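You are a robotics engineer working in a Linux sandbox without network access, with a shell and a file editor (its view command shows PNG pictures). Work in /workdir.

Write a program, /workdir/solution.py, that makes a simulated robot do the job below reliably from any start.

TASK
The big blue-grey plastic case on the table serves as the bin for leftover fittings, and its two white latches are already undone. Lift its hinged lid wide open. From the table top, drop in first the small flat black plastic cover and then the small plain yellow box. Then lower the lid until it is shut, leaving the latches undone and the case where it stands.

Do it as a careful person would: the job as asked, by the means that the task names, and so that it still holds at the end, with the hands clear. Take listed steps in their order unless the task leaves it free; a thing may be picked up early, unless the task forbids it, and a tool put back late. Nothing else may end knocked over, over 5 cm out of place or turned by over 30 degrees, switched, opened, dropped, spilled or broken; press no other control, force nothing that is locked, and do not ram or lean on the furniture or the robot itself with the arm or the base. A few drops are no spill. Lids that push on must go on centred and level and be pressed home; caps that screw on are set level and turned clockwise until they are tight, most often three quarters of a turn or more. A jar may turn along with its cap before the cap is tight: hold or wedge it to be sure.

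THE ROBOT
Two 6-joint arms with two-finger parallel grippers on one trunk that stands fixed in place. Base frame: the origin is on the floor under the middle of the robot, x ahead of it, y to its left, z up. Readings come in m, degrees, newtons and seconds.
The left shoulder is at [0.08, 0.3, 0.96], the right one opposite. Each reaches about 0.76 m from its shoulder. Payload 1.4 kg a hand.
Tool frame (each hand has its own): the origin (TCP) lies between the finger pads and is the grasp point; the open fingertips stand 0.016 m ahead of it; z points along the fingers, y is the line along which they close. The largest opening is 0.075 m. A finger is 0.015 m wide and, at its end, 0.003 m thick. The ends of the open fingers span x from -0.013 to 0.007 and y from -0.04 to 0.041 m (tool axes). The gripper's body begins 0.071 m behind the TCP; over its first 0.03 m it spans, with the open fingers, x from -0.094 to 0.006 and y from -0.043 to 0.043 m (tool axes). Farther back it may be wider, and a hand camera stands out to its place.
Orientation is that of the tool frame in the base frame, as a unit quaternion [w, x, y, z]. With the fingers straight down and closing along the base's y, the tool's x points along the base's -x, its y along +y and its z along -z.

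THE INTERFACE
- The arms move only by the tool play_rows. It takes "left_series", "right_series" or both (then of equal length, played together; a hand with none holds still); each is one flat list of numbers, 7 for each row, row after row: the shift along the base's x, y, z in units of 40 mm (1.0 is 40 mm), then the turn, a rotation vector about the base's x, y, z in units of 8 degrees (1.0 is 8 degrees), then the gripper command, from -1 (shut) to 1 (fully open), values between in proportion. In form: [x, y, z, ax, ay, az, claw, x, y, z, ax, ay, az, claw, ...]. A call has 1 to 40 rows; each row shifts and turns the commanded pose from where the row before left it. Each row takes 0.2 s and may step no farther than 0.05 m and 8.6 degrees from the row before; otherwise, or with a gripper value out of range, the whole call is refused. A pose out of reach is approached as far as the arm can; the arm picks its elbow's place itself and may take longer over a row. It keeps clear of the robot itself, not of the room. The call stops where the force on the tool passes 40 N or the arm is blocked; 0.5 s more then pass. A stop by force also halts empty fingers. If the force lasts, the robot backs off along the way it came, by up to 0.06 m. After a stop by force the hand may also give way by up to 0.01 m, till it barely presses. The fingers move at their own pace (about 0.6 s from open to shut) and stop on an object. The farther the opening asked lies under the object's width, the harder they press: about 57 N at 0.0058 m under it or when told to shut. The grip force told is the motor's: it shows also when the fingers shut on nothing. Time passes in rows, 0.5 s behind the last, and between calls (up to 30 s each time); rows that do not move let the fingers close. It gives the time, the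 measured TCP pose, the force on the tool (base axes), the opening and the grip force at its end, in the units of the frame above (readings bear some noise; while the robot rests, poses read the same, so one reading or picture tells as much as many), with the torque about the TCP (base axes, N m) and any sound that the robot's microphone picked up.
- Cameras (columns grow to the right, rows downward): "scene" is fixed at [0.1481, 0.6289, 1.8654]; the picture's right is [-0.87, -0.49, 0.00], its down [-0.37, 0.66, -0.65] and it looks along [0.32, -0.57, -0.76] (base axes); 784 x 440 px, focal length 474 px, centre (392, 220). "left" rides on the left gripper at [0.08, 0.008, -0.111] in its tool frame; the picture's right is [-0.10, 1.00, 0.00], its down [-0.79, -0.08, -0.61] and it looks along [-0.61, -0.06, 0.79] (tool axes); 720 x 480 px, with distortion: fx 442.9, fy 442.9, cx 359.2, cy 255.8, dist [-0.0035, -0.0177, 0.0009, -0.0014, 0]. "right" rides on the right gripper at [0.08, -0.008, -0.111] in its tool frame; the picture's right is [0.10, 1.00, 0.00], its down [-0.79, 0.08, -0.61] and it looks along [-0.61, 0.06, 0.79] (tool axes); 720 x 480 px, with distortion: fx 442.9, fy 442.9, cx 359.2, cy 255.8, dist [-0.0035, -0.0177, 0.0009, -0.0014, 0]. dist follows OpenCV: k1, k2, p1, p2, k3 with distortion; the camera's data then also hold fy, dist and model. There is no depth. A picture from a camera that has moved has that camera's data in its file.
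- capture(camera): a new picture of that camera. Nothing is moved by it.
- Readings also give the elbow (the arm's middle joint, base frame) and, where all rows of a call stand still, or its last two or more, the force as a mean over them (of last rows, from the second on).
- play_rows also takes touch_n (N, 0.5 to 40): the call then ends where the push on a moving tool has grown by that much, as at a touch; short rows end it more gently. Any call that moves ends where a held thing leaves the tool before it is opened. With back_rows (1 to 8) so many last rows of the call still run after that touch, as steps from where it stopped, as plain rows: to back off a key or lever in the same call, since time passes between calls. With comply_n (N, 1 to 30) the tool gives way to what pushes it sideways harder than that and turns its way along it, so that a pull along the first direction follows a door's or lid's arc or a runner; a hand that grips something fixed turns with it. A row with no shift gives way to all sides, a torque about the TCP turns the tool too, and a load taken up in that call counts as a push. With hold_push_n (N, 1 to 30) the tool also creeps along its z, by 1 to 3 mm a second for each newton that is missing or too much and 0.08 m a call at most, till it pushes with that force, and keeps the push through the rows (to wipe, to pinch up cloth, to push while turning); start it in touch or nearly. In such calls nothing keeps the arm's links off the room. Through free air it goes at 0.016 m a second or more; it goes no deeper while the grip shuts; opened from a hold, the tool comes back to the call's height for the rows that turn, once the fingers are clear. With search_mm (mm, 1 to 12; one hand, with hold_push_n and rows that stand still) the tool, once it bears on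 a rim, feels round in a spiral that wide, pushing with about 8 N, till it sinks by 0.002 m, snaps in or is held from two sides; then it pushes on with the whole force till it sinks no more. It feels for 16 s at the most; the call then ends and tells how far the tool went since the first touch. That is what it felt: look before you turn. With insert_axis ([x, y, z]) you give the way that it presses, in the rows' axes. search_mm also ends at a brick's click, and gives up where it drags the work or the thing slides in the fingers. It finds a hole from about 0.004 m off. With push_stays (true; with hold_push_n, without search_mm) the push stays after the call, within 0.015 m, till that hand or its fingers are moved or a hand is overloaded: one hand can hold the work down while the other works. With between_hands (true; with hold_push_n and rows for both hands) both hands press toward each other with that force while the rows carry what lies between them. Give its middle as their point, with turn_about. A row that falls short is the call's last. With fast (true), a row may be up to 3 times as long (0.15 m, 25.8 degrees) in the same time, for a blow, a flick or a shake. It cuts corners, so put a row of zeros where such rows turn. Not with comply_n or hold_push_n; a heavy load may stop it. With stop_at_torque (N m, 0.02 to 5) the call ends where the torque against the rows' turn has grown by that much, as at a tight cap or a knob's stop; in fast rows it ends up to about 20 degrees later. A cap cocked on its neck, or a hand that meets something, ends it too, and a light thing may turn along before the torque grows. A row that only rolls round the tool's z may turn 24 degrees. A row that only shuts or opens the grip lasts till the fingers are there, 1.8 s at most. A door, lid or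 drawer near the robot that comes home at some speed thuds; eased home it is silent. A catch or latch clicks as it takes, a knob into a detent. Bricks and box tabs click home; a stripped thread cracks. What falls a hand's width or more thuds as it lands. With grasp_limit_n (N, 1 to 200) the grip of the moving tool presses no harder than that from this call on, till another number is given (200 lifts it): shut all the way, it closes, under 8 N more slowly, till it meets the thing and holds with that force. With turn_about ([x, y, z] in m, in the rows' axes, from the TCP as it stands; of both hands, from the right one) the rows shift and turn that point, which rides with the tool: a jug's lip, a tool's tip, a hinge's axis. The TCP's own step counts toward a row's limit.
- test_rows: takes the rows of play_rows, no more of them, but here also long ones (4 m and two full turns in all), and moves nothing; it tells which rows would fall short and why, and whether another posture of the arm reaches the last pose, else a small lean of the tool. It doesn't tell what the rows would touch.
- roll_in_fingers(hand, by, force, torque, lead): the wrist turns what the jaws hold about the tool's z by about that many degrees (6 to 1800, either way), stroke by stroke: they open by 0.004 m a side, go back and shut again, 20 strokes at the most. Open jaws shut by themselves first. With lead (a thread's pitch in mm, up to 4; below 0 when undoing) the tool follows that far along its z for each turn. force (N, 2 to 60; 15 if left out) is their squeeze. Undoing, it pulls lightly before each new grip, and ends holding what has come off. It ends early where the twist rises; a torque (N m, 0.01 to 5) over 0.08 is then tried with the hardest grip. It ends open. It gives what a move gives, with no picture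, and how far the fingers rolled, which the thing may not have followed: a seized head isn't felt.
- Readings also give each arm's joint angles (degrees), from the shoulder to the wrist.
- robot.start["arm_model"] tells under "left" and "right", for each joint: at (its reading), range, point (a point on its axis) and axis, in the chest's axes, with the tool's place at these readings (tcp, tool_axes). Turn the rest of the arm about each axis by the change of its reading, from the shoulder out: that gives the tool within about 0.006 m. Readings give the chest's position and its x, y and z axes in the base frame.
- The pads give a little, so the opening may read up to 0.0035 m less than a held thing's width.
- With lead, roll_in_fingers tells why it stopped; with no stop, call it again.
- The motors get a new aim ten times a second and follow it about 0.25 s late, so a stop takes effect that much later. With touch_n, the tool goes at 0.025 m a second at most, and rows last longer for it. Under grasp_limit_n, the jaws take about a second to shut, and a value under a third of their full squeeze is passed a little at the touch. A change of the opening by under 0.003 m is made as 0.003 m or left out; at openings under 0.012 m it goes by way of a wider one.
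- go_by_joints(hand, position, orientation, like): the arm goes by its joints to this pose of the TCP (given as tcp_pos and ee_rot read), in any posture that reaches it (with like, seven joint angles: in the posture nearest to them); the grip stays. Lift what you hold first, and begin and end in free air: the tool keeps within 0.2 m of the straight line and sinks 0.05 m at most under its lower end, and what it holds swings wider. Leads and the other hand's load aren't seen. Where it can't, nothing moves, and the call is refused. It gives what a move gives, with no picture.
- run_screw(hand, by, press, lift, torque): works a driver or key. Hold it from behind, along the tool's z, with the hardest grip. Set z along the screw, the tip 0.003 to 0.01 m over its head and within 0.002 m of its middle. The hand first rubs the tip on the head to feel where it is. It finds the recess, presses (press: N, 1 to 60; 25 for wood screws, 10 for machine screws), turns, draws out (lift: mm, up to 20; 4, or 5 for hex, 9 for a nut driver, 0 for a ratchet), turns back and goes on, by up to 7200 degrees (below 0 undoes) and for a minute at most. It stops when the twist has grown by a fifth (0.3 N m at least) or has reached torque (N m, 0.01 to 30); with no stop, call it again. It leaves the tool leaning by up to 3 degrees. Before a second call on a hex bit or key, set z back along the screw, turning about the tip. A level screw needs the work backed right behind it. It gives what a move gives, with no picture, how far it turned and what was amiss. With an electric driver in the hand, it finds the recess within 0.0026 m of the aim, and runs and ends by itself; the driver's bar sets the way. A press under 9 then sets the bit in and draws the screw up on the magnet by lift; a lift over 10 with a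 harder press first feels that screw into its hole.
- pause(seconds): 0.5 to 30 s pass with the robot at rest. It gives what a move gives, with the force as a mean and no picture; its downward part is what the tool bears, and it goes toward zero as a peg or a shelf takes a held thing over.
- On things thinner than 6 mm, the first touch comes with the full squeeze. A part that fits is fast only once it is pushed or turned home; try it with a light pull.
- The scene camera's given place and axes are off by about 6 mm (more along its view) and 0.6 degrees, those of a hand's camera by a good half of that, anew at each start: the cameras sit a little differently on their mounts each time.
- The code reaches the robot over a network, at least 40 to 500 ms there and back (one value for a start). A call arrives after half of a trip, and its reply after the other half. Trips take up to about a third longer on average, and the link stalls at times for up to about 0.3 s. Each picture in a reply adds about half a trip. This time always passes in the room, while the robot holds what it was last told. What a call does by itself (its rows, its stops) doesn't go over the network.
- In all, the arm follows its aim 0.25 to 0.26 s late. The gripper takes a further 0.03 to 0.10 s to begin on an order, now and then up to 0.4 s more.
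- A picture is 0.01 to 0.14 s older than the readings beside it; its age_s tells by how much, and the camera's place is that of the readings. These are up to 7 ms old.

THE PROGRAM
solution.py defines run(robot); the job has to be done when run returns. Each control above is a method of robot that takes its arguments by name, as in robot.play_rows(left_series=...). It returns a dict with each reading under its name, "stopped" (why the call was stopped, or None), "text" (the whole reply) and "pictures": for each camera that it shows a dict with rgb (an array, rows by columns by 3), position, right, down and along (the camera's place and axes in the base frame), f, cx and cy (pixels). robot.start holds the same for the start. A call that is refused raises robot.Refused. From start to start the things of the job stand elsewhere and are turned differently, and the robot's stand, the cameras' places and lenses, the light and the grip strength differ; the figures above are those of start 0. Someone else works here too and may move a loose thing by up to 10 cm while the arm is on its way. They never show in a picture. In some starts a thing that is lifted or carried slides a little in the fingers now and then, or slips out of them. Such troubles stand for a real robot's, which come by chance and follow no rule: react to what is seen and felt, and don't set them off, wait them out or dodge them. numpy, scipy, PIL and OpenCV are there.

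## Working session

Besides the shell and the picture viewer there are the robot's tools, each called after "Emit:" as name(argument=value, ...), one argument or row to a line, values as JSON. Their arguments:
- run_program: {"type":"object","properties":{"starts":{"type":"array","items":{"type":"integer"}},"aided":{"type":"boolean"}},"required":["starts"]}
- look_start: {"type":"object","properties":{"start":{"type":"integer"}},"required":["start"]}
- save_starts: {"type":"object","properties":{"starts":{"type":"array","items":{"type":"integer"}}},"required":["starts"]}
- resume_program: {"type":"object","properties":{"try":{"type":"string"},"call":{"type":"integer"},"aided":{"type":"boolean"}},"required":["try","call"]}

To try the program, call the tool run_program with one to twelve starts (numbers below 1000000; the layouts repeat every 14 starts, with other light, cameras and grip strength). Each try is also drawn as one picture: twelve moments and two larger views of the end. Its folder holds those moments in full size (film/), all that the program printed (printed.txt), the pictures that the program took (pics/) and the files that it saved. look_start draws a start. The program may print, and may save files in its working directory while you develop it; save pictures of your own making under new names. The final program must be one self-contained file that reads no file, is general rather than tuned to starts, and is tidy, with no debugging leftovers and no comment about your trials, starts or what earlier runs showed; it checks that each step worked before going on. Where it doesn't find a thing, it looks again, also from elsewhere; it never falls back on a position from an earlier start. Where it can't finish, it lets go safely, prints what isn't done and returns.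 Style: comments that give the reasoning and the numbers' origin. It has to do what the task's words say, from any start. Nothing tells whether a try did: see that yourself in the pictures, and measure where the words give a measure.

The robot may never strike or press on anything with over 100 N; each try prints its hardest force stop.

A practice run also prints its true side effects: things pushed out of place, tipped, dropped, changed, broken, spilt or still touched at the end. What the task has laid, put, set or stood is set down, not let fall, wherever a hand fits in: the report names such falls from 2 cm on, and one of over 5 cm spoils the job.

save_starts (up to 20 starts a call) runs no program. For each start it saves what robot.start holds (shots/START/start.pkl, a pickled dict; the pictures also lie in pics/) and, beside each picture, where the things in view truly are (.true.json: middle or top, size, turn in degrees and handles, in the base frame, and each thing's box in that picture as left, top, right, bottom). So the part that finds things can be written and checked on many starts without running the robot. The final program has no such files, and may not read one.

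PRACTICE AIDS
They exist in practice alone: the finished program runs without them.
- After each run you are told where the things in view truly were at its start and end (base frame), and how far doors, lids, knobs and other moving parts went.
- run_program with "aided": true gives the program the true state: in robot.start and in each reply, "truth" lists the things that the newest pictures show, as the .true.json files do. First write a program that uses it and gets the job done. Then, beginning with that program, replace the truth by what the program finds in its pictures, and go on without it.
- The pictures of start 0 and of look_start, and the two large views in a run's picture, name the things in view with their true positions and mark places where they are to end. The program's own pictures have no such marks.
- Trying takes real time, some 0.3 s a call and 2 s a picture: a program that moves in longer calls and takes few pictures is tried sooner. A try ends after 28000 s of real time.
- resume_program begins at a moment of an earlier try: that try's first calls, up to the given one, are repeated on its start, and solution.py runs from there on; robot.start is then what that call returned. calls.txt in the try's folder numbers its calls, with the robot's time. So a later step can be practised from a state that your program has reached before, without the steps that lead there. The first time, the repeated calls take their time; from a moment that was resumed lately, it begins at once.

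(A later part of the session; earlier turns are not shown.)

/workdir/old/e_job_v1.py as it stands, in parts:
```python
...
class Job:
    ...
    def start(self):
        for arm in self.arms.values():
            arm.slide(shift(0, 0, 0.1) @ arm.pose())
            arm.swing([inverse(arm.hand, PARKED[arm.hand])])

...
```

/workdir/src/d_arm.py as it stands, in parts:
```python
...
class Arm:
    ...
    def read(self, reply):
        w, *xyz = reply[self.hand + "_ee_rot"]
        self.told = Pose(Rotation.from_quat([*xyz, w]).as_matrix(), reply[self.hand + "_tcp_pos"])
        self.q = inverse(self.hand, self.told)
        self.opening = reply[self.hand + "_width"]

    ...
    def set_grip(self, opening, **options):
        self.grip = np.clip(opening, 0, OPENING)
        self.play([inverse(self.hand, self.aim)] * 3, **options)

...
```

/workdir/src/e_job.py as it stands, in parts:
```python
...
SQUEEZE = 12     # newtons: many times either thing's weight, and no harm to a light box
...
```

```bash
cd /workdir; sed -n 1130,1483p solution.py
```

```text
    def lead(self, arm, hold, start, end, pace):
        """Move a hand along the lid's arc, in steps of 2 degrees."""
        angles = np.linspace(start, end, int(abs(end - start) / 2) + 2)[1:]
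        arm.follow(inverse(arm.hand, self.case() @ hold(angles)), pace=pace)

    def angle_at(self, arm, hold):
        """The lid angle that this hand stands at, or None if it is over 3 cm from that hold's arc."""
        angles = np.arange(-5, LID_STOP + 5, 0.2)
        gaps = np.linalg.norm((self.case() @ hold(angles)).pos - arm.pose().pos, axis=1)
        return angles[gaps.argmin()] if gaps.min() < 0.03 else None

    def hook_angle(self):
        """The angle of a lid that rests on the right hand's lower fingertip."""
        _, y, z = (self.case().inv() @ self.right.pose())((0, -OPENING / 2, FINGERTIP)) - HINGE
        return np.degrees(np.arctan2(z, -y)) - 1.3  # the tab's underside is 7 mm over the hinge

    def approach_tab(self, lid_angles):
        """Bring the right hand before the tab, with two looks on the way; False if both fail."""
        self.go_by_case(self.right, hook(max(self.lid, 8), 0.1))
        seen = False
        for above, out in ((1, 0.075), (-1.5, 0.035)):
            self.right.slide(self.case() @ hook(self.lid + above, out))
            seen |= self.sees_case(self.picture("right"), lid_angles)
        return seen

    def lift_by_tab(self):
        """Put the hook under the tab and lift the lid to the handover. Returns the angle asked.

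        The soft arm trails what is asked by about 1 degree for each newton that the lid takes."""
        asked = self.lid - DIP
        self.right.slide(self.case() @ hook(asked), pace=0.01)
        self.right.settle(self.case() @ hook(asked))
        while (missing := HANDOVER - self.hook_angle()) > 1:
            if asked - self.hook_angle() > 25:
                raise Trouble("the lid does not give way")
            step = min(missing, 8)
            self.lead(self.right, hook, asked, asked + step, 0.01)
            asked += step
        return asked

    def lower_by_tab(self, start):
        """Ease the lid home, lower the hook until it is free of the tab, and draw it out."""
        self.lead(self.right, hook, start, min(start, 6), 0.01)
        self.lead(self.right, hook, min(start, 6), -DIP, 0.005)
        self.right.settle(self.case() @ hook(-DIP), 0.003)
        self.right.slide(self.case() @ hook(-1.5, 0.04), pace=0.015)
        self.right.slide(self.case() @ hook(4, 0.09))
        self.lid = 0

    def unhook(self, start, lid):
        """Take the hook from under a lid that the left hand has taken over at this angle."""
        self.lead(self.right, hook, start, lid - 4, 0.01)
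        self.right.slide(self.case() @ hook(lid - 4, 0.08))

    def enter_cage(self):
        """Put the left fingers round the lid's edge; False if a light pinch does not find it there.

        The edge is about 25 mm thick. With play between the fingers, the hinge alone guides it."""
        self.left.slide(self.case() @ cage(self.lid), pace=0.015)
        self.left.set_grip(0, grasp_limit_n=5)
        found = 0.014 < self.left.opening < 0.036
        self.left.set_grip(0.042)
        if not found:
            self.leave_cage(self.lid)
        return found

    def leave_cage(self, angle):
        self.left.set_grip(OPENING)
        self.left.slide(self.case() @ cage(angle, 0.09))

    def swing_open(self):
        """Lead the lid in the left hand to just short of its stop, and leave it standing."""
        self.lead(self.left, cage, self.lid, LID_STOP - 1, 0.015)
        self.lid = LID_STOP - 1
        self.leave_cage(self.lid)

    def take_shut_lid(self):
        """Lift the lid by its tab and hand it over to the left hand; False if that fails."""
        self.survey(self.right)
        self.survey(self.left)
        self.go_by_case(self.left, cage(HANDOVER, 0.08))
        self.sees_case(self.picture("left"))
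        if not self.approach_tab([self.lid]):
            return False
        asked = self.lift_by_tab()
        self.lid = self.hook_angle()
        self.sees_case(self.picture("left"), [0, *self.lid + np.arange(-6, 5, 2)])
        if self.lid == 0 or not self.enter_cage():
            self.lower_by_tab(asked)
            return False
        handover, self.lid = self.lid, self.lid + 10  # off the hook, yet under its upper finger
        self.lead(self.left, cage, handover, self.lid, 0.01)
        self.unhook(asked, handover)
        return True

    def take_open_lid(self):
        """Take a lid that stands open into the left hand; False if that fails."""
        self.park(self.right)
        self.survey(self.left)
        self.lid = min(self.lid, LID_STOP - 3)
        self.go_by_case(self.left, cage(self.lid, 0.08))
        return self.enter_cage()

    def open_lid(self):
        for _ in range(3):
            if self.take_shut_lid() if self.lid < HANDOVER else self.take_open_lid():
                self.swing_open()
            self.measure_lid()
            if self.lid >= WIDE_OPEN:
                return
        raise Trouble("the lid does not stay open")

    def lower_lid(self):
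        """Lower the lid with the left hand, take it over by its tab and ease it home."""
        self.survey(self.right)
        if not self.take_open_lid():
            return
        self.lead(self.left, cage, self.lid, HANDOVER, 0.015)
        self.left.set_grip(OPENING)
        self.lid = HANDOVER - 6  # it sinks with the lower finger
        self.estimate.loosen_case()
        self.approach_tab(self.lid + np.arange(-3, 4))  # unseen will do: there is room under it now
        asked = self.lift_by_tab()
        self.leave_cage(HANDOVER)
        self.lower_by_tab(asked)

    def press_lid(self):
        """Press down a lid that its weight does not shut; asking 10 degrees too far gives 10 N."""
        self.go_by_case(self.right, over_tab(self.lid + 12))
        self.lead(self.right, over_tab, self.lid + 12, -10, 0.01)
        self.lead(self.right, over_tab, -10, 12, 0.02)

    def shut_lid(self):
        for _ in range(4):
            if self.lid > HANDOVER + 10:
                self.lower_lid()
            elif self.lid > 0:
                self.press_lid()
            self.measure_lid()
            if self.lid < HANDOVER:  # a narrow gap only shows from near
                self.survey(self.right, NEARLY_SHUT)
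                self.park(self.right)
            if self.lid == 0:
                return
        raise Trouble("the lid does not shut")

    # ---- the two things

    def find(self, thing, near=None):
        """Note where the thing rests on the table; False if it is nowhere to be seen.

        Something of its colour on the floor can pass for it in one view, but not at the same
        place from a second side. So each sighting gets up to three more looks."""
        places = [self.case()((x, y, 0.02)) for x, y in SEARCH]
        for place in places if near is None else [near, *places]:
            earlier, eye = None, None
            for _ in range(4):
                view = self.look_at(place, unlike=eye)
                if view is None:
                    break
                self.sees_case(view)
                seen = spot_thing(view, thing, placed(self.case(), case_body() + case_lid(self.lid)))
                if seen is None:
                    break
                if earlier and same_place(earlier.box, seen.box) and max(earlier.score, seen.score) > SURE:
                    self.on_table[thing] = grounded(max(earlier, seen, key=lambda each: each.score).box)
                    self.seen_at.append(self.on_table[thing].pose.pos)
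                    return True
                earlier, eye, place = seen, view.pose.pos, seen.box.pose.pos
        self.on_table.pop(thing, None)
        return False

    def choose_grasp(self, thing):
        """The easiest grasp and its spot in the case, or two Nones if there is no such pair."""
        plans = [(grasp, spot_in_case(grasp, self.case(), self.scenery() + self.in_case))
                 for hand in BASES for grasp in grasps(hand, self.on_table[thing], self.around(thing))]
        return min((plan for plan in plans if plan[1].cost < 1),
                   key=lambda plan: plan[0].cost + plan[1].cost, default=(None, None))

    def reach(self, thing, grasp):
        """Bring the fingers to the thing. Returns the pose there, or None if it lies otherwise.

        A last look from just before it takes out the errors that the arm has in this posture.
        A shift of over 2 cm means that it has been moved, unless it is then found where it was."""
        arm, resting = self.take_turn(grasp.hand), self.on_table[thing]
        arm.grip = grasp.opening
        self.go(arm, grasp.way[-1])
        arm.swing(grasp.way[-2:1:-1], 3)
        view = self.picture(arm.hand)
        self.sees_case(view)
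        seen = examine(view, thing, resting, 0.01)
        within = 0.04 if self.missed is not None and same_place(self.missed, resting) else 0.02
        there = seen.score > LIKELY and same_place(resting, seen.box, within)
        goal = seen.box.pose @ resting.pose.inv() @ grasp.pose
        if not there:
            print(f"The {thing.name} is not where it was seen.")
            self.missed = resting
        elif joint_room(inverse(arm.hand, goal)) < -2:
            self.on_table[thing], self.replan = grounded(seen.box), True
        if not there or self.replan:
            arm.swing(grasp.way[3:], 3)
            return None
        short = goal @ shift(0, 0, -0.008)  # the lag is mended before the fingertips near the table
        arm.slide(goal @ shift(0, 0, -0.025), pace=0.015)
        arm.slide(short, pace=0.01)
        arm.settle(short, 0.002)
        arm.settle(goal)
        return goal

    def pull_clear(self, thing):
        """Drag a flat thing out from what hems it in, under the shut fingertips; False if it can't be."""
        obstacles = self.around(thing)
        under_case = self.case()(surface(box((-0.165, 0.165), (-0.115, 0.115), (0, 0))))  # 3 cm may overhang
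        pull, plan = best_drag(self.on_table[thing], np.r_[self.seen_at, under_case], obstacles)
        if plan is None:
            return False
        arm, goal = self.arms[plan.hand], self.reach(thing, plan)
        if goal is not None:
            arm.slide(shift(0, 0, -0.015) @ goal, pace=0.005)  # about 5 N on the soft arm
            arm.settle(shift(*pull) @ arm.pose(), 0.005, rounds=2)  # the pull, then what friction held back
            self.lift(arm, hand_points(0), obstacles)
        return True

    def grips_something(self, arm):
        """Shut the fingers: both things are thicker than 8 mm every way."""
        try:
            arm.set_grip(0, grasp_limit_n=SQUEEZE)
        except Stopped:  # by a thing that slips out just then
            arm.set_grip(0)
        return arm.opening > 0.008

    def release(self, grasp):
        arm = self.arms[grasp.hand]
        arm.set_grip(grasp.width + RELEASE)
        self.holding = None
        self.lift(arm, hand_points(arm.grip), self.scenery())

    def carry(self, thing, grasp, spot):
        """Take the thing from between the fingers into the case, and let go of it there.

        Returns whether it was held all the way, and where it last was."""
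        arm, load = self.arms[grasp.hand], surface(grasp.held)
        held = self.grips_something(arm) and abs(arm.opening - grasp.width) < 0.007  # across, not askew
        if held:
            self.holding = grasp
            try:
                self.lift(arm, np.r_[hand_points(grasp.width), load], self.around(thing))
                self.go(arm, spot.way[-1], [load], step=3, pace=0.025)
                arm.swing(spot.way[-2::-1], 2, pace=0.015)
            except Stopped:  # a slip stops the move, too
                if self.grips_something(arm):
                    raise
            held = self.grips_something(arm)
        if not held:
            print(f"The {thing.name} {'slipped out of' if self.holding else 'is not well in'} the fingers.")
        last_place = (arm.pose() @ grasp.held.pose).pos
        self.release(grasp)
        if held and self.grips_something(arm):
            self.holding = grasp
            raise Trouble(f"the {thing.name} stays in the fingers")
        return held, last_place

    def stow(self, thing):
        """Get the thing from the table into the case, whatever happens to it on the way."""
        place = self.on_table[thing].pose.pos if thing in self.on_table else None
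        over_case, pulls = False, 0
        for _ in range(10):
            known, self.replan = self.replan, False
            if not (known or self.find(thing, place)):
                if over_case:  # it slipped above the case and lies nowhere round it
                    break
                raise Trouble(f"the {thing.name} is not to be seen")
            place, over_case = self.on_table[thing].pose.pos, False
            grasp, spot = self.choose_grasp(thing)
            # A grasp that costs over 0.04 is both tight and skew.
            if (grasp is None or grasp.cost > 0.04) and pulls < 3 and self.pull_clear(thing):
                pulls += 1
            elif grasp is None:
                raise Trouble(f"no hand can get round the {thing.name}")
            elif self.reach(thing, grasp) is not None:
                delivered, place = self.carry(thing, grasp, spot)
                if delivered:
                    break
                over_case = (abs(self.case().inv()(place)[:2]) < INSIDE + 0.03).all()
                place[2] = TABLE + 0.02
        else:
            raise Trouble(f"the {thing.name} could not be held")
        self.on_table.pop(thing, None)
        self.in_case.append(Box(shift(*place[:2], TABLE + CONTENTS), np.array([0.035, 0.035, 0.02])))

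    def stow_cover(self):
        self.find(YELLOW_BOX)  # so as not to knock it over
        self.stow(COVER)

    # ---- when a step fails

    def put_back(self):
        """Set a thing that is still held down where it was taken from."""
        if grasp := self.holding:
            arm, load = self.arms[grasp.hand], surface(grasp.held)
            self.lift(arm, np.r_[hand_points(grasp.width), load], self.scenery())
            self.go(arm, grasp.way[-1], [load], step=3, pace=0.025)
            arm.swing(grasp.way[-2::-1], 2, pace=0.01)
            self.release(grasp)

    def leave_lid(self):
        """Take a lid that rests on a hand to where it stays by itself: wide open, or shut."""
        caged, hooked = self.angle_at(self.left, cage), self.angle_at(self.right, hook)
        if caged is None:
            if hooked is not None:
                self.lower_by_tab(hooked)
            return
        if hooked is not None:
            self.unhook(hooked, min(hooked, caged - 6))
        self.lid = caged
        self.swing_open()

    def rise(self):
        for arm in self.arms.values():
            self.lift(arm, hand_points(arm.opening), self.scenery())

    def let_go(self):
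        """Leave everything at rest and take the hands away, as far as each part of that can be done."""
        for part in (self.put_back, self.leave_lid, self.rise, self.measure_lid):
            with suppress(Trouble, self.robot.Refused):
                part()

    def manage(self, step):
        """Do a step, a second time if it fails; False, with the hands clear, if it fails again."""
        for _ in range(2):
            try:
                step()
                return True
            except (Trouble, self.robot.Refused) as trouble:
                print(f"Trouble: {trouble}.")
                if self.lid is not None:  # else the hands have not been near anything yet
                    self.let_go()
        return False


def run(robot):
    job = Job(robot)
    steps = [("find the case", job.find_case),
             ("open the lid", job.open_lid),
             ("put in the black cover", job.stow_cover),
             ("put in the yellow box", partial(job.stow, YELLOW_BOX)),
             ("shut the lid", job.shut_lid)]
    while steps and job.manage(steps[0][1]):
        steps.pop(0)
    if steps:
        print("Not done:", "; ".join(name for name, _ in steps))
    else:
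        print("Done: the cover and the box are in the case, and its lid is shut.")
```

```bash
cd /workdir; R=runs/031_start4006; awk '{printf "%s:%s:%s  ", $1,$2,$4} NR%8==0{print ""}' $R/calls.txt | sed -n 11,17p; cp solution.py old/final_3d0b7d10.py; cat dev/mk.sh; ls dev; cat dev/force.json
```

```text
81:211.0:play_rows  82:214.6:play_rows  83:215.7:pause  84:215.8:capture  85:221.6:play_rows  86:229.4:play_rows  87:230.5:pause  88:230.6:capture  
89:243.7:play_rows  90:248.7:play_rows  91:250.3:play_rows  92:251.4:pause  93:251.5:capture  94:253.9:play_rows  95:255.1:play_rows  96:255.9:play_rows  
97:256.7:play_rows  98:259.7:play_rows  99:262.7:play_rows  100:265.6:play_rows  101:266.9:play_rows  102:268.7:play_rows  103:271.1:play_rows  104:276.3:play_rows  
105:277.9:play_rows  106:280.5:play_rows  107:282.4:play_rows  108:284.3:play_rows  109:289.3:play_rows  110:290.4:pause  111:290.5:capture  112:301.1:play_rows  
113:302.2:pause  114:302.4:capture  115:312.1:play_rows  116:315.7:play_rows  117:316.8:pause  118:316.9:capture  119:331.0:play_rows  120:332.6:play_rows  
121:333.7:pause  122:333.8:capture  123:336.2:play_rows  124:337.2:play_rows  125:338.1:play_rows  126:339.0:play_rows  127:339.8:play_rows  128:340.6:play_rows  
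129:343.6:play_rows  130:346.2:play_rows  131:354.8:play_rows  132:358.1:play_rows  133:359.4:play_rows  134:360.8:play_rows  135:363.4:play_rows  136:367.4:play_rows  
# mk.sh: development build;  mk.sh final: the clean program
cd /workdir
S="src/a_geom.py src/b_vision.py src/c_plan.py src/d_arm.py src/e_job.py"
if [ "$1" = final ]; then cat $S > solution.py; else cat $S dev/devhooks.py > solution.py; fi
python3 -c "import ast;ast.parse(open('solution.py').read())"
arm.pkl
arm1.py
arm2.py
ba.py
ba2.py
blk2.pkl
blk3.pkl
cmap.py
cov.pkl
data.py
devhooks.py
dim.pkl
dim2.pkl
ds.pkl
ds.py
err.py
feas.py
fit1.pkl
fit1.py
fit2.py
force.json
infos.pkl
kin.py
lg.sh
lib.py
mk.sh
mkds.py
mont.py
pnp1.py
reg2_new.pkl
reg2_old.pkl
reg3_new.pkl
reg3_old.pkl
reg_new.pkl
reg_old.pkl
show.py
t1.py
t2.py
t3.py
t_blk.py
t_blk2.py
t_blk3.py
t_case.py
t_cov.py
t_cov2.py
t_cov3.py
t_cov4.py
t_depth.py
t_disp.py
t_graze.py
t_lookout.py
t_lookout2.py
t_over.py
t_plan.py
t_plan2.py
t_plan3.py
t_plan4.py
t_plan5.py
t_plan6.py
t_pre.py
t_reg.py
t_reg2.py
t_reg3.py
t_reg_pic.py
t_reg_show.py
t_route.py
t_show.py
t_things.py
t_yel.py
t_yel2.py
t_yel3.py
t_yel4.py
t_yel5.py
tab.py
tips.py
tips2.py
tips3.py
util.py
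vis.py
x_cal.py
z.png
zoom.py
{}
```

```bash
cd /workdir; cat > solution.py <<'E'
def run(robot):
    print(robot.start["text"][:1500])
    for cam in ("right", "scene"):
        r = robot.capture(camera=cam)
        print([t for t in r.get("truth", []) if "bit" in str(t)][:1] if isinstance(r.get("truth"), list) else str(r.get("truth"))[:600])
    r = robot.pause(seconds=1)
    print(r["right_width"], r["right_finger_force"], r["right_tcp_pos"])
E
```

```text
(no output)
```

Emit:
resume_program(
  try="031_start4006",
  call=100,
  aided=true,
)

```text
start 4006: the program ran to its end; ended at 268 s after 3 calls; force stops 0; side effects: none; picture: runs/032_start4006/film.png
truly, at the start (base frame, m): hinge case lid middle [0.57, 0.159, 0.994], turned to -0.0 degrees (shut 0.0, open 100.0); stay cover middle [0.396, -0.116, 0.888], turned 12.0 degrees; hinge case middle [0.57, 0.16, 0.93], turned -30.0 degrees; bit box middle [0.41, -0.01, 0.919], turned -180.0 degrees; hinge case right latch middle [0.574, -0.053, 0.952], turned to 80.0 degrees (shut 0.0, open 80.0); pipe bender lever middle [0.532, 0.592, 0.945], turned to 0.0 degrees (shut 0.0, open 100.0); hinge case left latch middle [0.384, 0.057, 0.952], turned to 80.0 degrees (shut 0.0, open 80.0); socket parts drawer middle [0.524, 0.157, 0.749], slid to 0.0 (shut 0.0, open 0.372); last length of the pipe in the bender middle [0.58, 0.574, 0.92], turned to 0.0 degrees (shut 0.0, open 30.0); breakers drawer middle [0.524, 0.612, 0.749], slid to 0.0 (shut 0.0, open 0.372); fourth length of the pipe in the bender middle [0.58, 0.658, 0.92], turned to 0.0 degrees (shut 0.0, open 23.0); small wall unit middle [0.41, -0.68, 0.725], turned -90.0 degrees; third length of the pipe in the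 bender middle [0.58, 0.681, 0.92], turned to 0.0 degrees (shut 0.0, open 23.0); second length of the pipe in the bender middle [0.58, 0.705, 0.92], turned to 0.0 degrees (shut 0.0, open 23.0)
truly, at the end (base frame, m): hinge case lid middle [0.658, 0.312, 1.128], turned to 95.3 degrees (shut 0.0, open 100.0); stay cover middle [0.498, 0.122, 0.907], turned -107.0 degrees; hinge case middle [0.57, 0.16, 0.93], turned -30.0 degrees; bit box middle [0.451, -0.027, 0.919], turned 18.0 degrees; hinge case left latch middle [0.384, 0.058, 0.952], turned to 80.0 degrees (shut 0.0, open 80.0); hinge case right latch middle [0.574, -0.052, 0.952], turned to 80.0 degrees (shut 0.0, open 80.0); cup hinge middle [0.522, 0.085, 0.895], turned -32.0 degrees; cup hinge middle [0.419, 0.146, 0.895], turned -29.0 degrees; hinge plate middle [0.6, 0.031, 0.889], turned -24.0 degrees; cup hinge middle [0.568, 0.165, 0.895], turned -35.0 degrees; cup hinge middle [0.464, 0.224, 0.895], turned -28.0 degrees; hinge plate middle [0.636, 0.095, 0.889], turned -36.0 degrees; pipe bender lever middle [0.532, 0.592, 0.945], turned to 0.0 degrees (shut 0.0, open 100.0); cup hinge middle [0.509, 0.302, 0.895], turned -36.0 degrees; hinge plate middle [0.673, 0.158, 0.889], turned -30.0 degrees; last length of the pipe in the bender middle [0.58, 0.574, 0.92], turned to 0.0 degrees (shut 0.0, open 30.0)
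truly, parts that move: hinge case lid turns from 0 (shut) to 100 (open) degrees: -0 at the start, -0 to 95.3 on the way, 95.3 at the end; hinge case right latch turns from 0 (shut) to 80 (open) degrees: 80 at the start, 80 to 80 on the way, 80 at the end; pipe bender lever turns from 0 (shut) to 100 (open) degrees: 0 at the start, 0 to 0 on the way, 0 at the end; hinge case left latch turns from 0 (shut) to 80 (open) degrees: 80 at the start, 80 to 80 on the way, 80 at the end; socket parts drawer slides from 0 (shut) to 372 (open) mm: 0 at the start, 0 to 0 on the way, 0 at the end; last length of the pipe in the bender turns from 0 (shut) to 30 (open) degrees: 0 at the start, 0 to 0 on the way, 0 at the end; breakers drawer slides from 0 (shut) to 372 (open) mm: 0 at the start, 0 to 0 on the way, 0 at the end; fourth length of the pipe in the bender turns from 0 (shut) to 23 (open) degrees: 0 at the start, 0 to 0 on the way, 0 at the end
clock: 265.6
left_tcp_pos: [0.2857, 0.4607, 1.0756]
left_ee_rot: [0.249, -0.288, 0.92, 0.093]
left_wrist_force: [0.2, 0.4, 0.2]
left_torque: [0.03, -0.02, -0.03]
left_width: 0.075
left_finger_force: 0.0
left_joint angles: [-34.4, -14.1, 0.0, 97.4, 65.9, 91.8, -0.1]
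left_elbow: [0.023, 0.2751, 1.2161]
right_tcp_pos: [0.4114, -0.0002, 1.0752]
right_ee_rot: [0.056, 0.387, 0.88, 0.27]
right_wrist_force: [-0.1, -0.5, -0.3]
right_torque: [0.03, -0.05, 0.0]
right_width: 0.0321
right_finger_force: 0.1
right_joint angles: [30.7, 18.6, 0.0, 70.2, 61.4, 77.7, 81.5]
right_elbow: [0.15, -0.247, 1.2099]
right joints allow a turn about the tool's z of: [30.0, -210.0]
chest position: [0.0001, 0.0001, 0.9599]
chest axes: [[1.0, 0.0, 0.0], [0.0, 1.0, 0.0], [0.0, 0.0, 1.0]]
heard: thud
stopped in row 10 (right hand): the held thing left the tool; the commanded pose is now the measured one
[{'name': 'bit box', 'centre': [0.451, -0.027, 0.919], 'size': [0.042, 0.03, 0.078], 'yaw': 18.0, 'tilt': 0, 'foot_top_z': [0.88, 0.958]}]
[{'name': 'bit box', 'centre': [0.451, -0.027, 0.919], 'size': [0.042, 0.03, 0.078], 'yaw': 18.0, 'tilt': 0, 'foot_top_z': [0.88, 0.958]}]
0.0 8.1 [0.4114, -0.0001, 1.0738]
```

Emit:
resume_program(
  try="031_start4006",
  call=101,
  aided=true,
)

```text
start 4006: the program ran to its end; ended at 275 s after 3 calls; force stops 0; side effects: yellow bit box is still touched; picture: runs/033_start4006/film.png
truly, at the start (base frame, m): hinge case lid middle [0.57, 0.159, 0.994], turned to -0.0 degrees (shut 0.0, open 100.0); stay cover middle [0.396, -0.116, 0.888], turned 12.0 degrees; hinge case middle [0.57, 0.16, 0.93], turned -30.0 degrees; bit box middle [0.41, -0.01, 0.919], turned -180.0 degrees; hinge case right latch middle [0.574, -0.053, 0.952], turned to 80.0 degrees (shut 0.0, open 80.0); pipe bender lever middle [0.532, 0.592, 0.945], turned to 0.0 degrees (shut 0.0, open 100.0); hinge case left latch middle [0.384, 0.057, 0.952], turned to 80.0 degrees (shut 0.0, open 80.0); socket parts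 drawer middle [0.524, 0.157, 0.749], slid to 0.0 (shut 0.0, open 0.372); last length of the pipe in the bender middle [0.58, 0.574, 0.92], turned to 0.0 degrees (shut 0.0, open 30.0); breakers drawer middle [0.524, 0.612, 0.749], slid to 0.0 (shut 0.0, open 0.372); fourth length of the pipe in the bender middle [0.58, 0.658, 0.92], turned to 0.0 degrees (shut 0.0, open 23.0); small wall unit middle [0.41, -0.68, 0.725], turned -90.0 degrees; third length of the pipe in the bender middle [0.58, 0.681, 0.92], turned to 0.0 degrees (shut 0.0, open 23.0); second length of the pipe in the bender middle [0.58, 0.705, 0.92], turned to 0.0 degrees (shut 0.0, open 23.0)
truly, at the end (base frame, m): hinge case lid middle [0.657, 0.311, 1.128], turned to 95.3 degrees (shut 0.0, open 100.0); stay cover middle [0.497, 0.122, 0.907], turned -107.0 degrees; hinge case middle [0.57, 0.16, 0.93], turned -30.0 degrees; bit box middle [0.544, 0.073, 1.035], turned -53.0 degrees; cup hinge middle [0.522, 0.085, 0.895], turned -32.0 degrees; hinge plate middle [0.6, 0.031, 0.889], turned -24.0 degrees; hinge case left latch middle [0.384, 0.057, 0.952], turned to 80.0 degrees (shut 0.0, open 80.0); cup hinge middle [0.568, 0.165, 0.895], turned -35.0 degrees; hinge plate middle [0.636, 0.095, 0.889], turned -36.0 degrees; cup hinge middle [0.419, 0.146, 0.895], turned -29.0 degrees; hinge plate middle [0.673, 0.158, 0.889], turned -30.0 degrees; cup hinge middle [0.464, 0.224, 0.895], turned -28.0 degrees; cup hinge middle [0.612, 0.241, 0.895], turned -24.0 degrees; cup hinge middle [0.509, 0.302, 0.895], turned -36.0 degrees; socket parts drawer middle [0.524, 0.157, 0.749], slid to 0.0 (shut 0.0, open 0.372); pipe bender lever middle [0.532, 0.592, 0.945], turned to 0.0 degrees (shut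 0.0, open 100.0)
truly, parts that move: hinge case lid turns from 0 (shut) to 100 (open) degrees: -0 at the start, -0 to 95.3 on the way, 95.3 at the end; hinge case right latch turns from 0 (shut) to 80 (open) degrees: 80 at the start, 80 to 80 on the way, 80 at the end; pipe bender lever turns from 0 (shut) to 100 (open) degrees: 0 at the start, 0 to 0 on the way, 0 at the end; hinge case left latch turns from 0 (shut) to 80 (open) degrees: 80 at the start, 80 to 80 on the way, 80 at the end; socket parts drawer slides from 0 (shut) to 372 (open) mm: 0 at the start, 0 to 0 on the way, 0 at the end; last length of the pipe in the bender turns from 0 (shut) to 30 (open) degrees: 0 at the start, 0 to 0 on the way, 0 at the end; breakers drawer slides from 0 (shut) to 372 (open) mm: 0 at the start, 0 to 0 on the way, 0 at the end; fourth length of the pipe in the bender turns from 0 (shut) to 23 (open) degrees: 0 at the start, 0 to 0 on the way, 0 at the end
clock: 272.8
left_tcp_pos: [0.2855, 0.4607, 1.0756]
left_ee_rot: [0.25, -0.289, 0.919, 0.092]
left_wrist_force: [1.6, 1.2, 1.8]
left_mean force: [1.79, 0.41, 1.3]
left_torque: [0.02, 0.05, 0.0]
left_width: 0.075
left_finger_force: 0.1
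left_joint angles: [-34.5, -14.2, 0.0, 97.4, 65.9, 91.7, -0.1]
left_elbow: [0.023, 0.2751, 1.2161]
right_tcp_pos: [0.5288, 0.0653, 1.0487]
right_ee_rot: [0.471, -0.349, 0.802, 0.116]
right_wrist_force: [-3.8, -4.5, -2.4]
right_mean force: [-4.77, -4.47, -3.13]
right_torque: [0.02, 0.08, 0.03]
right_width: 0.0458
right_finger_force: 9.7
right_joint angles: [38.9, 32.8, 0.0, 64.0, 25.1, 91.4, -8.8]
right_elbow: [0.1869, -0.198, 1.1819]
right joints allow a turn about the tool's z of: [130.0, -110.0]
chest position: [0.0001, 0.0001, 0.9599]
chest axes: [[1.0, 0.0, 0.0], [0.0, 1.0, 0.0], [0.0, 0.0, 1.0]]
[{'name': 'bit box', 'centre': [0.544, 0.073, 1.034], 'size': [0.042, 0.03, 0.078], 'yaw': -53.0, 'tilt': 68, 'foot_top_z': [1.006, 1.063]}]
[{'name': 'bit box', 'centre': [0.544, 0.073, 1.034], 'size': [0.042, 0.03, 0.078], 'yaw': -53.0, 'tilt': 68, 'foot_top_z': [1.006, 1.063]}]
0.0458 9.9 [0.5288, 0.0654, 1.0488]
```

```bash
cd /workdir; cat > solution.py <<'E'
def run(robot):
    s = robot.start
    print(s["clock"], s["right_width"], s["right_finger_force"], s["stopped"])
    for _ in range(4):
        r = robot.play_rows(right_series=[0, 0, 0, 0, 0, 0, -1] * 3, grasp_limit_n=12)
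        print(r["clock"], r["right_width"], r["right_finger_force"], r["stopped"])
    for opening in (0.058, 0.075):
        r = robot.play_rows(right_series=[0, 0, 0, 0, 0, 0, 2 * opening / 0.075 - 1] * 3)
        print("open", r["clock"], r["right_width"], r["right_finger_force"], r["stopped"])
        for _ in range(2):
            r = robot.play_rows(right_series=[0, 0, 0, 0, 0, 0, -1] * 3, grasp_limit_n=12)
            print(r["clock"], r["right_width"], r["right_finger_force"], r["stopped"])
E
```

```text
(no output)
```

Emit:
resume_program(
  try="031_start4006",
  call=100,
  aided=true,
)

```text
start 4006: the program ran to its end; ended at 287 s after 10 calls; force stops 0; side effects: none; picture: runs/034_start4006/film.png
truly, at the start (base frame, m): hinge case lid middle [0.57, 0.159, 0.994], turned to -0.0 degrees (shut 0.0, open 100.0); stay cover middle [0.396, -0.116, 0.888], turned 12.0 degrees; hinge case middle [0.57, 0.16, 0.93], turned -30.0 degrees; bit box middle [0.41, -0.01, 0.919], turned -180.0 degrees; hinge case right latch middle [0.574, -0.053, 0.952], turned to 80.0 degrees (shut 0.0, open 80.0); pipe bender lever middle [0.532, 0.592, 0.945], turned to 0.0 degrees (shut 0.0, open 100.0); hinge case left latch middle [0.384, 0.057, 0.952], turned to 80.0 degrees (shut 0.0, open 80.0); socket parts drawer middle [0.524, 0.157, 0.749], slid to 0.0 (shut 0.0, open 0.372); last length of the pipe in the bender middle [0.58, 0.574, 0.92], turned to 0.0 degrees (shut 0.0, open 30.0); breakers drawer middle [0.524, 0.612, 0.749], slid to 0.0 (shut 0.0, open 0.372); fourth length of the pipe in the bender middle [0.58, 0.658, 0.92], turned to 0.0 degrees (shut 0.0, open 23.0); small wall unit middle [0.41, -0.68, 0.725],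 turned -90.0 degrees; third length of the pipe in the bender middle [0.58, 0.681, 0.92], turned to 0.0 degrees (shut 0.0, open 23.0); second length of the pipe in the bender middle [0.58, 0.705, 0.92], turned to 0.0 degrees (shut 0.0, open 23.0)
truly, at the end (base frame, m): hinge case lid middle [0.658, 0.312, 1.128], turned to 95.3 degrees (shut 0.0, open 100.0); stay cover middle [0.498, 0.122, 0.907], turned -107.0 degrees; hinge case middle [0.57, 0.16, 0.93], turned -30.0 degrees; bit box middle [0.462, -0.054, 0.895], turned -147.0 degrees; hinge case left latch middle [0.384, 0.058, 0.952], turned to 80.0 degrees (shut 0.0, open 80.0); hinge case right latch middle [0.575, -0.052, 0.952], turned to 80.0 degrees (shut 0.0, open 80.0); cup hinge middle [0.522, 0.085, 0.895], turned -32.0 degrees; cup hinge middle [0.419, 0.146, 0.895], turned -29.0 degrees; hinge plate middle [0.6, 0.031, 0.889], turned -24.0 degrees; cup hinge middle [0.568, 0.165, 0.895], turned -35.0 degrees; cup hinge middle [0.464, 0.224, 0.895], turned -28.0 degrees; hinge plate middle [0.636, 0.095, 0.889], turned -36.0 degrees; pipe bender lever middle [0.532, 0.592, 0.945], turned to 0.0 degrees (shut 0.0, open 100.0); cup hinge middle [0.509, 0.302, 0.895], turned -36.0 degrees; last length of the pipe in the bender middle [0.58, 0.574, 0.92], turned to 0.0 degrees (shut 0.0, open 30.0); hinge plate middle [0.673, 0.158, 0.889], turned -30.0 degrees
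truly, parts that move: hinge case lid turns from 0 (shut) to 100 (open) degrees: -0 at the start, -0 to 95.3 on the way, 95.3 at the end; hinge case right latch turns from 0 (shut) to 80 (open) degrees: 80 at the start, 80 to 80 on the way, 80 at the end; pipe bender lever turns from 0 (shut) to 100 (open) degrees: 0 at the start, 0 to 0 on the way, 0 at the end; hinge case left latch turns from 0 (shut) to 80 (open) degrees: 80 at the start, 80 to 80 on the way, 80 at the end; socket parts drawer slides from 0 (shut) to 372 (open) mm: 0 at the start, 0 to 0 on the way, 0 at the end; last length of the pipe in the bender turns from 0 (shut) to 30 (open) degrees: 0 at the start, 0 to 0 on the way, 0 at the end; breakers drawer slides from 0 (shut) to 372 (open) mm: 0 at the start, 0 to 0 on the way, 0 at the end; fourth length of the pipe in the bender turns from 0 (shut) to 23 (open) degrees: 0 at the start, 0 to 0 on the way, 0 at the end
266.2 0.017 0.1 stopped in row 8 (right hand): the held thing left the tool; the commanded pose is now the measured one
267.4 0.0 7.7 None
268.6 0.0 8.2 None
269.8 0.0 7.5 None
271.0 0.0 8.2 None
open 272.6 0.0584 0.0 None
277.2 0.0 23.3 None
278.4 0.0 23.4 None
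open 280.4 0.0745 0.0 None
286.1 0.0 0.1 None
287.2 0.0 0.0 None
```

```bash
cd /workdir; cat > solution.py <<'E'
def run(robot):
    for hand in ("left", "right"):
        for limit in (5, 12):
            r = robot.play_rows(**{hand + "_series": [0, 0, 0, 0, 0, 0, 1] * 3})
            print(hand, limit, "open", r["clock"], r[hand + "_width"])
            for _ in range(3):
                r = robot.play_rows(**{hand + "_series": [0, 0, 0, 0, 0, 0, -1] * 3}, grasp_limit_n=limit)
                print("   ", r["clock"], r[hand + "_width"], r[hand + "_finger_force"], r["stopped"])
E
```

```text
(no output)
```

Emit:
run_program(
  starts=[4006,4001],
  aided=true,
)

```text
start 4006: the program ran to its end; ended at 39 s after 16 calls; force stops 0; side effects: none; picture: runs/035_start4006/film.png
truly, at the start (base frame, m): hinge case lid middle [0.57, 0.159, 0.994], turned to -0.0 degrees (shut 0.0, open 100.0); stay cover middle [0.396, -0.116, 0.888], turned 12.0 degrees; hinge case middle [0.57, 0.16, 0.93], turned -30.0 degrees; bit box middle [0.41, -0.01, 0.919], turned -180.0 degrees; hinge case right latch middle [0.574, -0.053, 0.952], turned to 80.0 degrees (shut 0.0, open 80.0); pipe bender lever middle [0.532, 0.592, 0.945], turned to 0.0 degrees (shut 0.0, open 100.0); hinge case left latch middle [0.384, 0.057, 0.952], turned to 80.0 degrees (shut 0.0, open 80.0); socket parts drawer middle [0.524, 0.157, 0.749], slid to 0.0 (shut 0.0, open 0.372); last length of the pipe in the bender middle [0.58, 0.574, 0.92], turned to 0.0 degrees (shut 0.0, open 30.0); breakers drawer middle [0.524, 0.612, 0.749], slid to 0.0 (shut 0.0, open 0.372); fourth length of the pipe in the bender middle [0.58, 0.658, 0.92], turned to 0.0 degrees (shut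 0.0, open 23.0); small wall unit middle [0.41, -0.68, 0.725], turned -90.0 degrees; third length of the pipe in the bender middle [0.58, 0.681, 0.92], turned to 0.0 degrees (shut 0.0, open 23.0); second length of the pipe in the bender middle [0.58, 0.705, 0.92], turned to 0.0 degrees (shut 0.0, open 23.0)
truly, at the end (base frame, m): hinge case lid middle [0.57, 0.159, 0.994], turned to -0.0 degrees (shut 0.0, open 100.0); stay cover middle [0.396, -0.116, 0.888], turned 12.0 degrees; hinge case middle [0.57, 0.16, 0.93], turned -30.0 degrees; bit box middle [0.41, -0.01, 0.919], turned -180.0 degrees; hinge case right latch middle [0.574, -0.053, 0.952], turned to 80.0 degrees (shut 0.0, open 80.0); pipe bender lever middle [0.532, 0.592, 0.945], turned to 0.0 degrees (shut 0.0, open 100.0); hinge case left latch middle [0.384, 0.057, 0.952], turned to 80.0 degrees (shut 0.0, open 80.0); socket parts drawer middle [0.524, 0.157, 0.749], slid to 0.0 (shut 0.0, open 0.372); last length of the pipe in the bender middle [0.58, 0.574, 0.92], turned to 0.0 degrees (shut 0.0, open 30.0); breakers drawer middle [0.524, 0.612, 0.749], slid to 0.0 (shut 0.0, open 0.372); fourth length of the pipe in the bender middle [0.58, 0.658, 0.92], turned to 0.0 degrees (shut 0.0, open 23.0); small wall unit middle [0.41, -0.68, 0.725], turned -90.0 degrees; third length of the pipe in the bender middle [0.58, 0.681, 0.92], turned to 0.0 degrees (shut 0.0, open 23.0); second length of the pipe in the bender middle [0.58, 0.705, 0.92], turned to 0.0 degrees (shut 0.0, open 23.0)
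truly, parts that move: hinge case lid turns from 0 (shut) to 100 (open) degrees: -0 at the start, -0 to -0 on the way, -0 at the end; hinge case right latch turns from 0 (shut) to 80 (open) degrees: 80 at the start, 80 to 80 on the way, 80 at the end; pipe bender lever turns from 0 (shut) to 100 (open) degrees: 0 at the start, 0 to 0 on the way, 0 at the end; hinge case left latch turns from 0 (shut) to 80 (open) degrees: 80 at the start, 80 to 80 on the way, 80 at the end; socket parts drawer slides from 0 (shut) to 372 (open) mm: 0 at the start, 0 to 0 on the way, 0 at the end; last length of the pipe in the bender turns from 0 (shut) to 30 (open) degrees: 0 at the start, 0 to 0 on the way, 0 at the end; breakers drawer slides from 0 (shut) to 372 (open) mm: 0 at the start, 0 to 0 on the way, 0 at the end; fourth length of the pipe in the bender turns from 0 (shut) to 23 (open) degrees: 0 at the start, 0 to 0 on the way, 0 at the end
left 5 open 1.2 0.075
    7.0 0.0 10.2 None
    8.2 0.0 10.4 None
    9.4 0.0 9.9 None
left 12 open 11.2 0.075
    16.8 0.0 0.0 None
    18.0 0.0 0.0 None
    19.2 0.0 0.2 None
right 5 open 20.5 0.075
    26.1 0.0 0.0 None
    27.3 0.0 0.0 None
    28.5 0.0 0.0 None
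right 12 open 30.3 0.0746
    36.1 0.0 0.0 None
    37.3 0.0 0.1 None
    38.5 0.0 0.1 None

start 4001: the program ran to its end; ended at 40 s after 16 calls; force stops 0; side effects: none; picture: runs/035_start4001/film.png
truly, at the start (base frame, m): hinge case lid middle [0.57, 0.159, 0.994], turned to -0.0 degrees (shut 0.0, open 100.0); stay cover middle [0.396, -0.117, 0.888], turned 13.0 degrees; hinge case middle [0.57, 0.16, 0.93], turned -30.0 degrees; bit box middle [0.41, -0.01, 0.919], turned -180.0 degrees; hinge case right latch middle [0.574, -0.053, 0.952], turned to 80.0 degrees (shut 0.0, open 80.0); pipe bender lever middle [0.532, 0.592, 0.945], turned to 0.0 degrees (shut 0.0, open 100.0); hinge case left latch middle [0.384, 0.057, 0.952], turned to 80.0 degrees (shut 0.0, open 80.0); socket parts drawer middle [0.524, 0.157, 0.749], slid to 0.0 (shut 0.0, open 0.372); last length of the pipe in the bender middle [0.58, 0.574, 0.92], turned to 0.0 degrees (shut 0.0, open 30.0); breakers drawer middle [0.524, 0.612, 0.749], slid to 0.0 (shut 0.0, open 0.372); fourth length of the pipe in the bender middle [0.58, 0.658, 0.92], turned to 0.0 degrees (shut 0.0, open 23.0); small wall unit middle [0.41, -0.68, 0.725], turned -90.0 degrees; third length of the pipe in the bender middle [0.58, 0.681, 0.92], turned to 0.0 degrees (shut 0.0, open 23.0)
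truly, at the end (base frame, m): hinge case lid middle [0.57, 0.159, 0.994], turned to -0.0 degrees (shut 0.0, open 100.0); stay cover middle [0.396, -0.117, 0.888], turned 13.0 degrees; hinge case middle [0.57, 0.16, 0.93], turned -30.0 degrees; bit box middle [0.41, -0.01, 0.919], turned -180.0 degrees; hinge case right latch middle [0.574, -0.053, 0.952], turned to 80.0 degrees (shut 0.0, open 80.0); pipe bender lever middle [0.532, 0.592, 0.945], turned to 0.0 degrees (shut 0.0, open 100.0); hinge case left latch middle [0.384, 0.057, 0.952], turned to 80.0 degrees (shut 0.0, open 80.0); socket parts drawer middle [0.524, 0.157, 0.749], slid to 0.0 (shut 0.0, open 0.372); last length of the pipe in the bender middle [0.58, 0.574, 0.92], turned to 0.0 degrees (shut 0.0, open 30.0); breakers drawer middle [0.524, 0.612, 0.749], slid to 0.0 (shut 0.0, open 0.372); fourth length of the pipe in the bender middle [0.58, 0.658, 0.92], turned to 0.0 degrees (shut 0.0, open 23.0); small wall unit middle [0.41, -0.68, 0.725], turned -90.0 degrees; third length of the pipe in the bender middle [0.58, 0.681, 0.92], turned to 0.0 degrees (shut 0.0, open 23.0)
truly, parts that move: hinge case lid turns from 0 (shut) to 100 (open) degrees: -0 at the start, -0 to -0 on the way, -0 at the end; hinge case right latch turns from 0 (shut) to 80 (open) degrees: 80 at the start, 80 to 80 on the way, 80 at the end; pipe bender lever turns from 0 (shut) to 100 (open) degrees: 0 at the start, 0 to 0 on the way, 0 at the end; hinge case left latch turns from 0 (shut) to 80 (open) degrees: 80 at the start, 80 to 80 on the way, 80 at the end; socket parts drawer slides from 0 (shut) to 372 (open) mm: 0 at the start, 0 to 0 on the way, 0 at the end; last length of the pipe in the bender turns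 from 0 (shut) to 30 (open) degrees: 0 at the start, 0 to 0 on the way, 0 at the end; breakers drawer slides from 0 (shut) to 372 (open) mm: 0 at the start, 0 to 0 on the way, 0 at the end; fourth length of the pipe in the bender turns from 0 (shut) to 23 (open) degrees: 0 at the start, 0 to 0 on the way, 0 at the end
left 5 open 1.2 0.0751
    7.1 0.0 9.4 None
    8.4 0.0 10.8 None
    9.7 0.0 9.7 None
left 12 open 11.8 0.0751
    17.4 0.0 41.8 None
    18.7 0.0 41.3 None
    20.0 0.0 41.7 None
right 5 open 21.3 0.0751
    27.2 0.0 10.0 None
    28.4 0.0 10.7 None
    29.7 0.0 10.0 None
right 12 open 31.4 0.0751
    37.1 0.0 0.0 None
    38.4 0.0 0.1 None
    39.6 0.0 0.0 None
```

```bash
cd /workdir; python3 - <<'E'
p='src/e_job.py'
s=open(p).read()
old='''        """Shut the fingers: both things are thicker than 8 mm every way."""
        try:
            arm.set_grip(0, grasp_limit_n=SQUEEZE)
        except Stopped:  # by a thing that slips out just then
            arm.set_grip(0)
        return arm.opening > 0.008
'''
new='''        """Shut the fingers until they stand still: both things are thicker than 8 mm every way.

        Under a force limit they go about 17 mm a second, so a reading may catch them on their way."""
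        for _ in range(5):
            before = arm.opening
            with suppress(Stopped):  # by a thing that slips out just then
                arm.set_grip(0, grasp_limit_n=SQUEEZE)
                if not 0.008 < arm.opening < before - 0.002:
                    break
        return arm.opening > 0.008
'''
assert old in s
s=s.replace(old,new)
old2='''        """Do a step, a second time if it fails; False, with the hands clear, if it fails again."""
        for _ in range(2):
'''
new2='''        """Do a step, anew if it fails; False, with the hands clear, if it fails three times."""
        for _ in range(3):
'''
assert old2 in s
s=s.replace(old2,new2)
open(p,'w').write(s)
E
cat dev/devhooks.py; bash dev/mk.sh; awk 'length>112' src/*.py
```

```text
# ======== development wrappers
import pickle, os, json, traceback
np.set_printoptions(precision=1,suppress=True,linewidth=170)
SHOTS=[]; TRUTH={}; LAST={}
FORCE=json.load(open('/workdir/dev/force.json'))
_log=open('log.txt','w')
def note(*a): print(*a,file=_log,flush=True)
def mm(d): return np.r_[d[:3]*1e3,d[3:]]
def lidnow(): return TRUTH.get('hinge case lid',{}).get('now')
class Spy:
    def __init__(s,r): s._r=r; s.calls=0
    def __getattr__(s,n):
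        f=getattr(s._r,n)
        if n not in('capture','play_rows','pause'): return f
        def g(**k):
            rep=f(**k); LAST['reply']=rep; s.calls+=1
            for t in rep.get('truth') or []: TRUTH[t['name']]=t
            if n=='play_rows':
                LAST['force']=np.array(rep[('left' if 'left_series' in k else 'right')+'_wrist_force'])
                if rep['stopped'] or 'out of reach' in rep['text']: note('STOP',s.calls,rep['stopped'],'|',[l for l in rep['text'].split('\n') if 'reach' in l or 'stopped' in l])
            return rep
        return g
def wrap(owner,name):
    def deco(f):
        old=getattr(owner,name) if owner else globals()[name]
        def new(*a,**k): return f(old,*a,**k)
        setattr(owner,name,new) if owner else globals().__setitem__(name,new)
    return deco
_cm=colour_maps
def colour_maps(rgb): LAST['rgb']=rgb; return _cm(rgb)
def paint(view,boxes,col):
    im=view.canvas; pts,px,_=projected_outline(view,partial(outline,boxes),Pose(),0.004)
    for uv in px[view.shows(px)]: cv2.circle(im,(int(round(uv[0])),int(round(uv[1]))),1,col,-1)
    cv2.imwrite(f'v{view.number:02d}.jpg',im)
@wrap(Job,'picture')
def _(old,job,name):
    view=old(job,name); pic=dict(LAST['reply']['pictures'][name]); pic['rgb']=cv2.imencode('.png',np.asarray(pic['rgb']))[1]
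    SHOTS.append(dict(pic=pic,name=name,q=view.q,state=job.estimate.state.copy(),spread=job.estimate.spread.copy(),lid=job.lid,
        arms={h:(a.q,a.opening) for h,a in job.arms.items()},truth=dict(TRUTH),call=job.robot.calls))
    im=LAST['rgb'][...,::-1].copy(); im[view.free==0]=im[view.free==0]//4*3+np.array([0,0,20],np.uint8)
    view.canvas,view.number=im,len(SHOTS); cv2.imwrite(f'v{view.number:02d}.jpg',im); LAST['job']=job
    return view
@wrap(None,'fit_outline')
def _(old,view,colour,*a,**k):
    f=old(view,colour,*a,**k); LAST.setdefault('fits',[]).append((colour,f.matches,round(float(f.share),2))); return f
@wrap(Job,'sees_case')
def _(old,job,view,lid_angles=None):
    LAST['fits']=[]
    if FORCE.get('blind')==view.name and len(SHOTS)<3 or FORCE.get('blind2') and len(SHOTS)<3: ok=False
    else: ok=old(job,view,lid_angles)
    b=max(LAST['fits'],key=lambda f:f[1]*f[2],default=('',0,0))
    note('LOOK',view.number,view.name,'seen',round(float(job.lid),1) if ok else None,'true',lidnow(),b[2],b[0],b[1])
    paint(view,placed(job.case(),case_body()+case_lid(job.lid or 0)),(0,255,0) if ok else (0,0,255)); return ok
def _true(thing):
    t=TRUTH.get({'black':'stay cover','yellow':'bit box'}[thing.colour]); c=TRUTH.get('hinge case')
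    if t and c: return (shift(*c['centre'][:2],TABLE)@turn(Z,c['yaw'])).inv()@shift(*t['centre'])@turn(Z,t['yaw']),t
    return None,None
def thing_error(thing,seen):
    b=seen.box; p,t=_true(thing); r=LAST['job'].case().inv()@b.pose
    return (round(float(seen.score),2),round(b.half[2]*2e3),str(np.round(r.pos*1e3).astype(int)),round(yaw_of(r)))+(() if p is None else ('err',str(np.round((r.pos-p.pos)*1e3).astype(int)),round((yaw_of(r)-yaw_of(p)+90)%180-90),t['tilt']))
def true_in_case(thing):
    p,t=_true(thing); return p and (str(np.round(p.pos*1e3).astype(int)),round(yaw_of(p)),t['tilt'],t['foot_top_z'])
@wrap(None,'spot_thing')
def _(old,view,thing,scenery):
    LAST['spotting']=True; seen=old(view,thing,scenery); LAST['spotting']=False
    note('FIND',thing.colour,seen and thing_error(thing,seen))
    if seen: paint(view,[seen.box],(255,0,255))
    return seen
@wrap(None,'examine')
def _(old,view,thing,guess,doubt):
    seen=old(view,thing,guess,doubt)
    if not LAST.get('spotting'): note('PRE',view.number,mm(guess.pose.step_to(seen.box.pose))[[0,1,2,5]],thing_error(thing,seen)); paint(view,[seen.box],(255,0,255))
    return seen
@wrap(Job,'lead')
def _(old,job,arm,hold,start,end,pace):
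    LAST['leads']=LAST.get('leads',0)+1
    LAST.setdefault('key',str(round(TRUTH['stay cover']['centre'][0]*1e3)) if 'stay cover' in TRUTH else '')
    phase='shut' if len(job.in_case)==2 else 'open'; LAST[phase]=LAST.get(phase,0)+1
    if [phase,LAST[phase]] in FORCE.get('fail_lead',{}).get(LAST['key'],[]):
        old(job,arm,hold,start,(start+end)/2,pace); note('INJECTED in lead',hold.__name__,start,end); arm.aim=arm.aim; raise Stopped('injected')
    old(job,arm,hold,start,end,pace); note('lead',LAST['leads'],arm.hand,hold.__name__,round(start,1),round(end,1),mm((job.case()@hold(end)).step_to(arm.pose())),LAST['force'])
@wrap(Job,'choose_grasp')
def _(old,job,thing):
    g,sp=old(job,thing); note('PLAN',g and (g.hand,round(g.cost*1e3),round(sp.cost*1e3),round(g.width*1e3))); return g,sp
@wrap(Job,'grips_something')
def _(old,job,arm):
    r=old(job,arm); note('grip',round(arm.opening*1e3,1),end='') if 0 else note('GRIP',round(arm.opening*1e3,1)); return r
@wrap(Job,'go')
def _(old,job,arm,goal,load=(),**k):
    old(job,arm,goal,load,**k)
    if len(load) and FORCE.get('fail_carry') and not LAST.get('failed_carry'): LAST['failed_carry']=True; note('INJECTED in carry'); raise Stopped('injected')
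@wrap(Job,'carry')
def _(old,job,thing,grasp,spot):
    r=old(job,thing,grasp,spot); note('CARRY',r[0],np.round(job.case().inv()(r[1])*1e3)); return r
@wrap(Job,'reach')
def _(old,job,thing,grasp):
    r=old(job,thing,grasp)
    if job.replan: note('REPLAN')
    elif r is not None: note('AT',grasp.hand,'elbow',round(grasp.way[0,2]),round(job.arms[grasp.hand].q[2]),LAST['force'])
    return r
@wrap(None,'tightness')
def _(old,hand,ways,points,obstacles):
    c=old(hand,ways,points,obstacles)
    if FORCE.get('no_elbow'): c=c-0.001*np.maximum(36-ways[...,2].min(-1),0)+0.002*np.maximum(ways[...,2].min(-1)-25,0)*(hand=='left')*(ways.shape[1]==7)*0.1
    return c
@wrap(Job,'pull_clear')
def _(old,job,thing):
    r=old(job,thing); note('PULL',r); return r
@wrap(Job,'let_go')
def _(old,job):
    note('LET GO',traceback.format_exc().split('\n')[-4:]); old(job)
@wrap(Job,'shut_lid')
def _(old,job):
    old(job)
    if FORCE.get('press'): job.press_lid(); job.measure_lid()
@wrap(Job,'open_lid')
def _(old,job):
    if FORCE.get('only_find'): raise SystemExit
    old(job)
@wrap(Arm,'settle')
def _(old,arm,goal,tolerance=0.0015,rounds=4):
    if rounds!=2: return old(arm,goal,tolerance,rounds)
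    p0=arm.pose().pos
    for k in range(2):
        old(arm,goal,tolerance,1); note('DRAG',arm.hand,'asked',(goal.pos-p0)*1e3,'went',(arm.pose().pos-p0)*1e3,'aim-told',(arm.aim.pos-arm.told.pos)*1e3,LAST['force'])
_run=run
def run(robot):
    try: _run(Spy(robot))
    except SystemExit: pass
    finally: pickle.dump(dict(shots=SHOTS),open('log.pkl','wb'))
```

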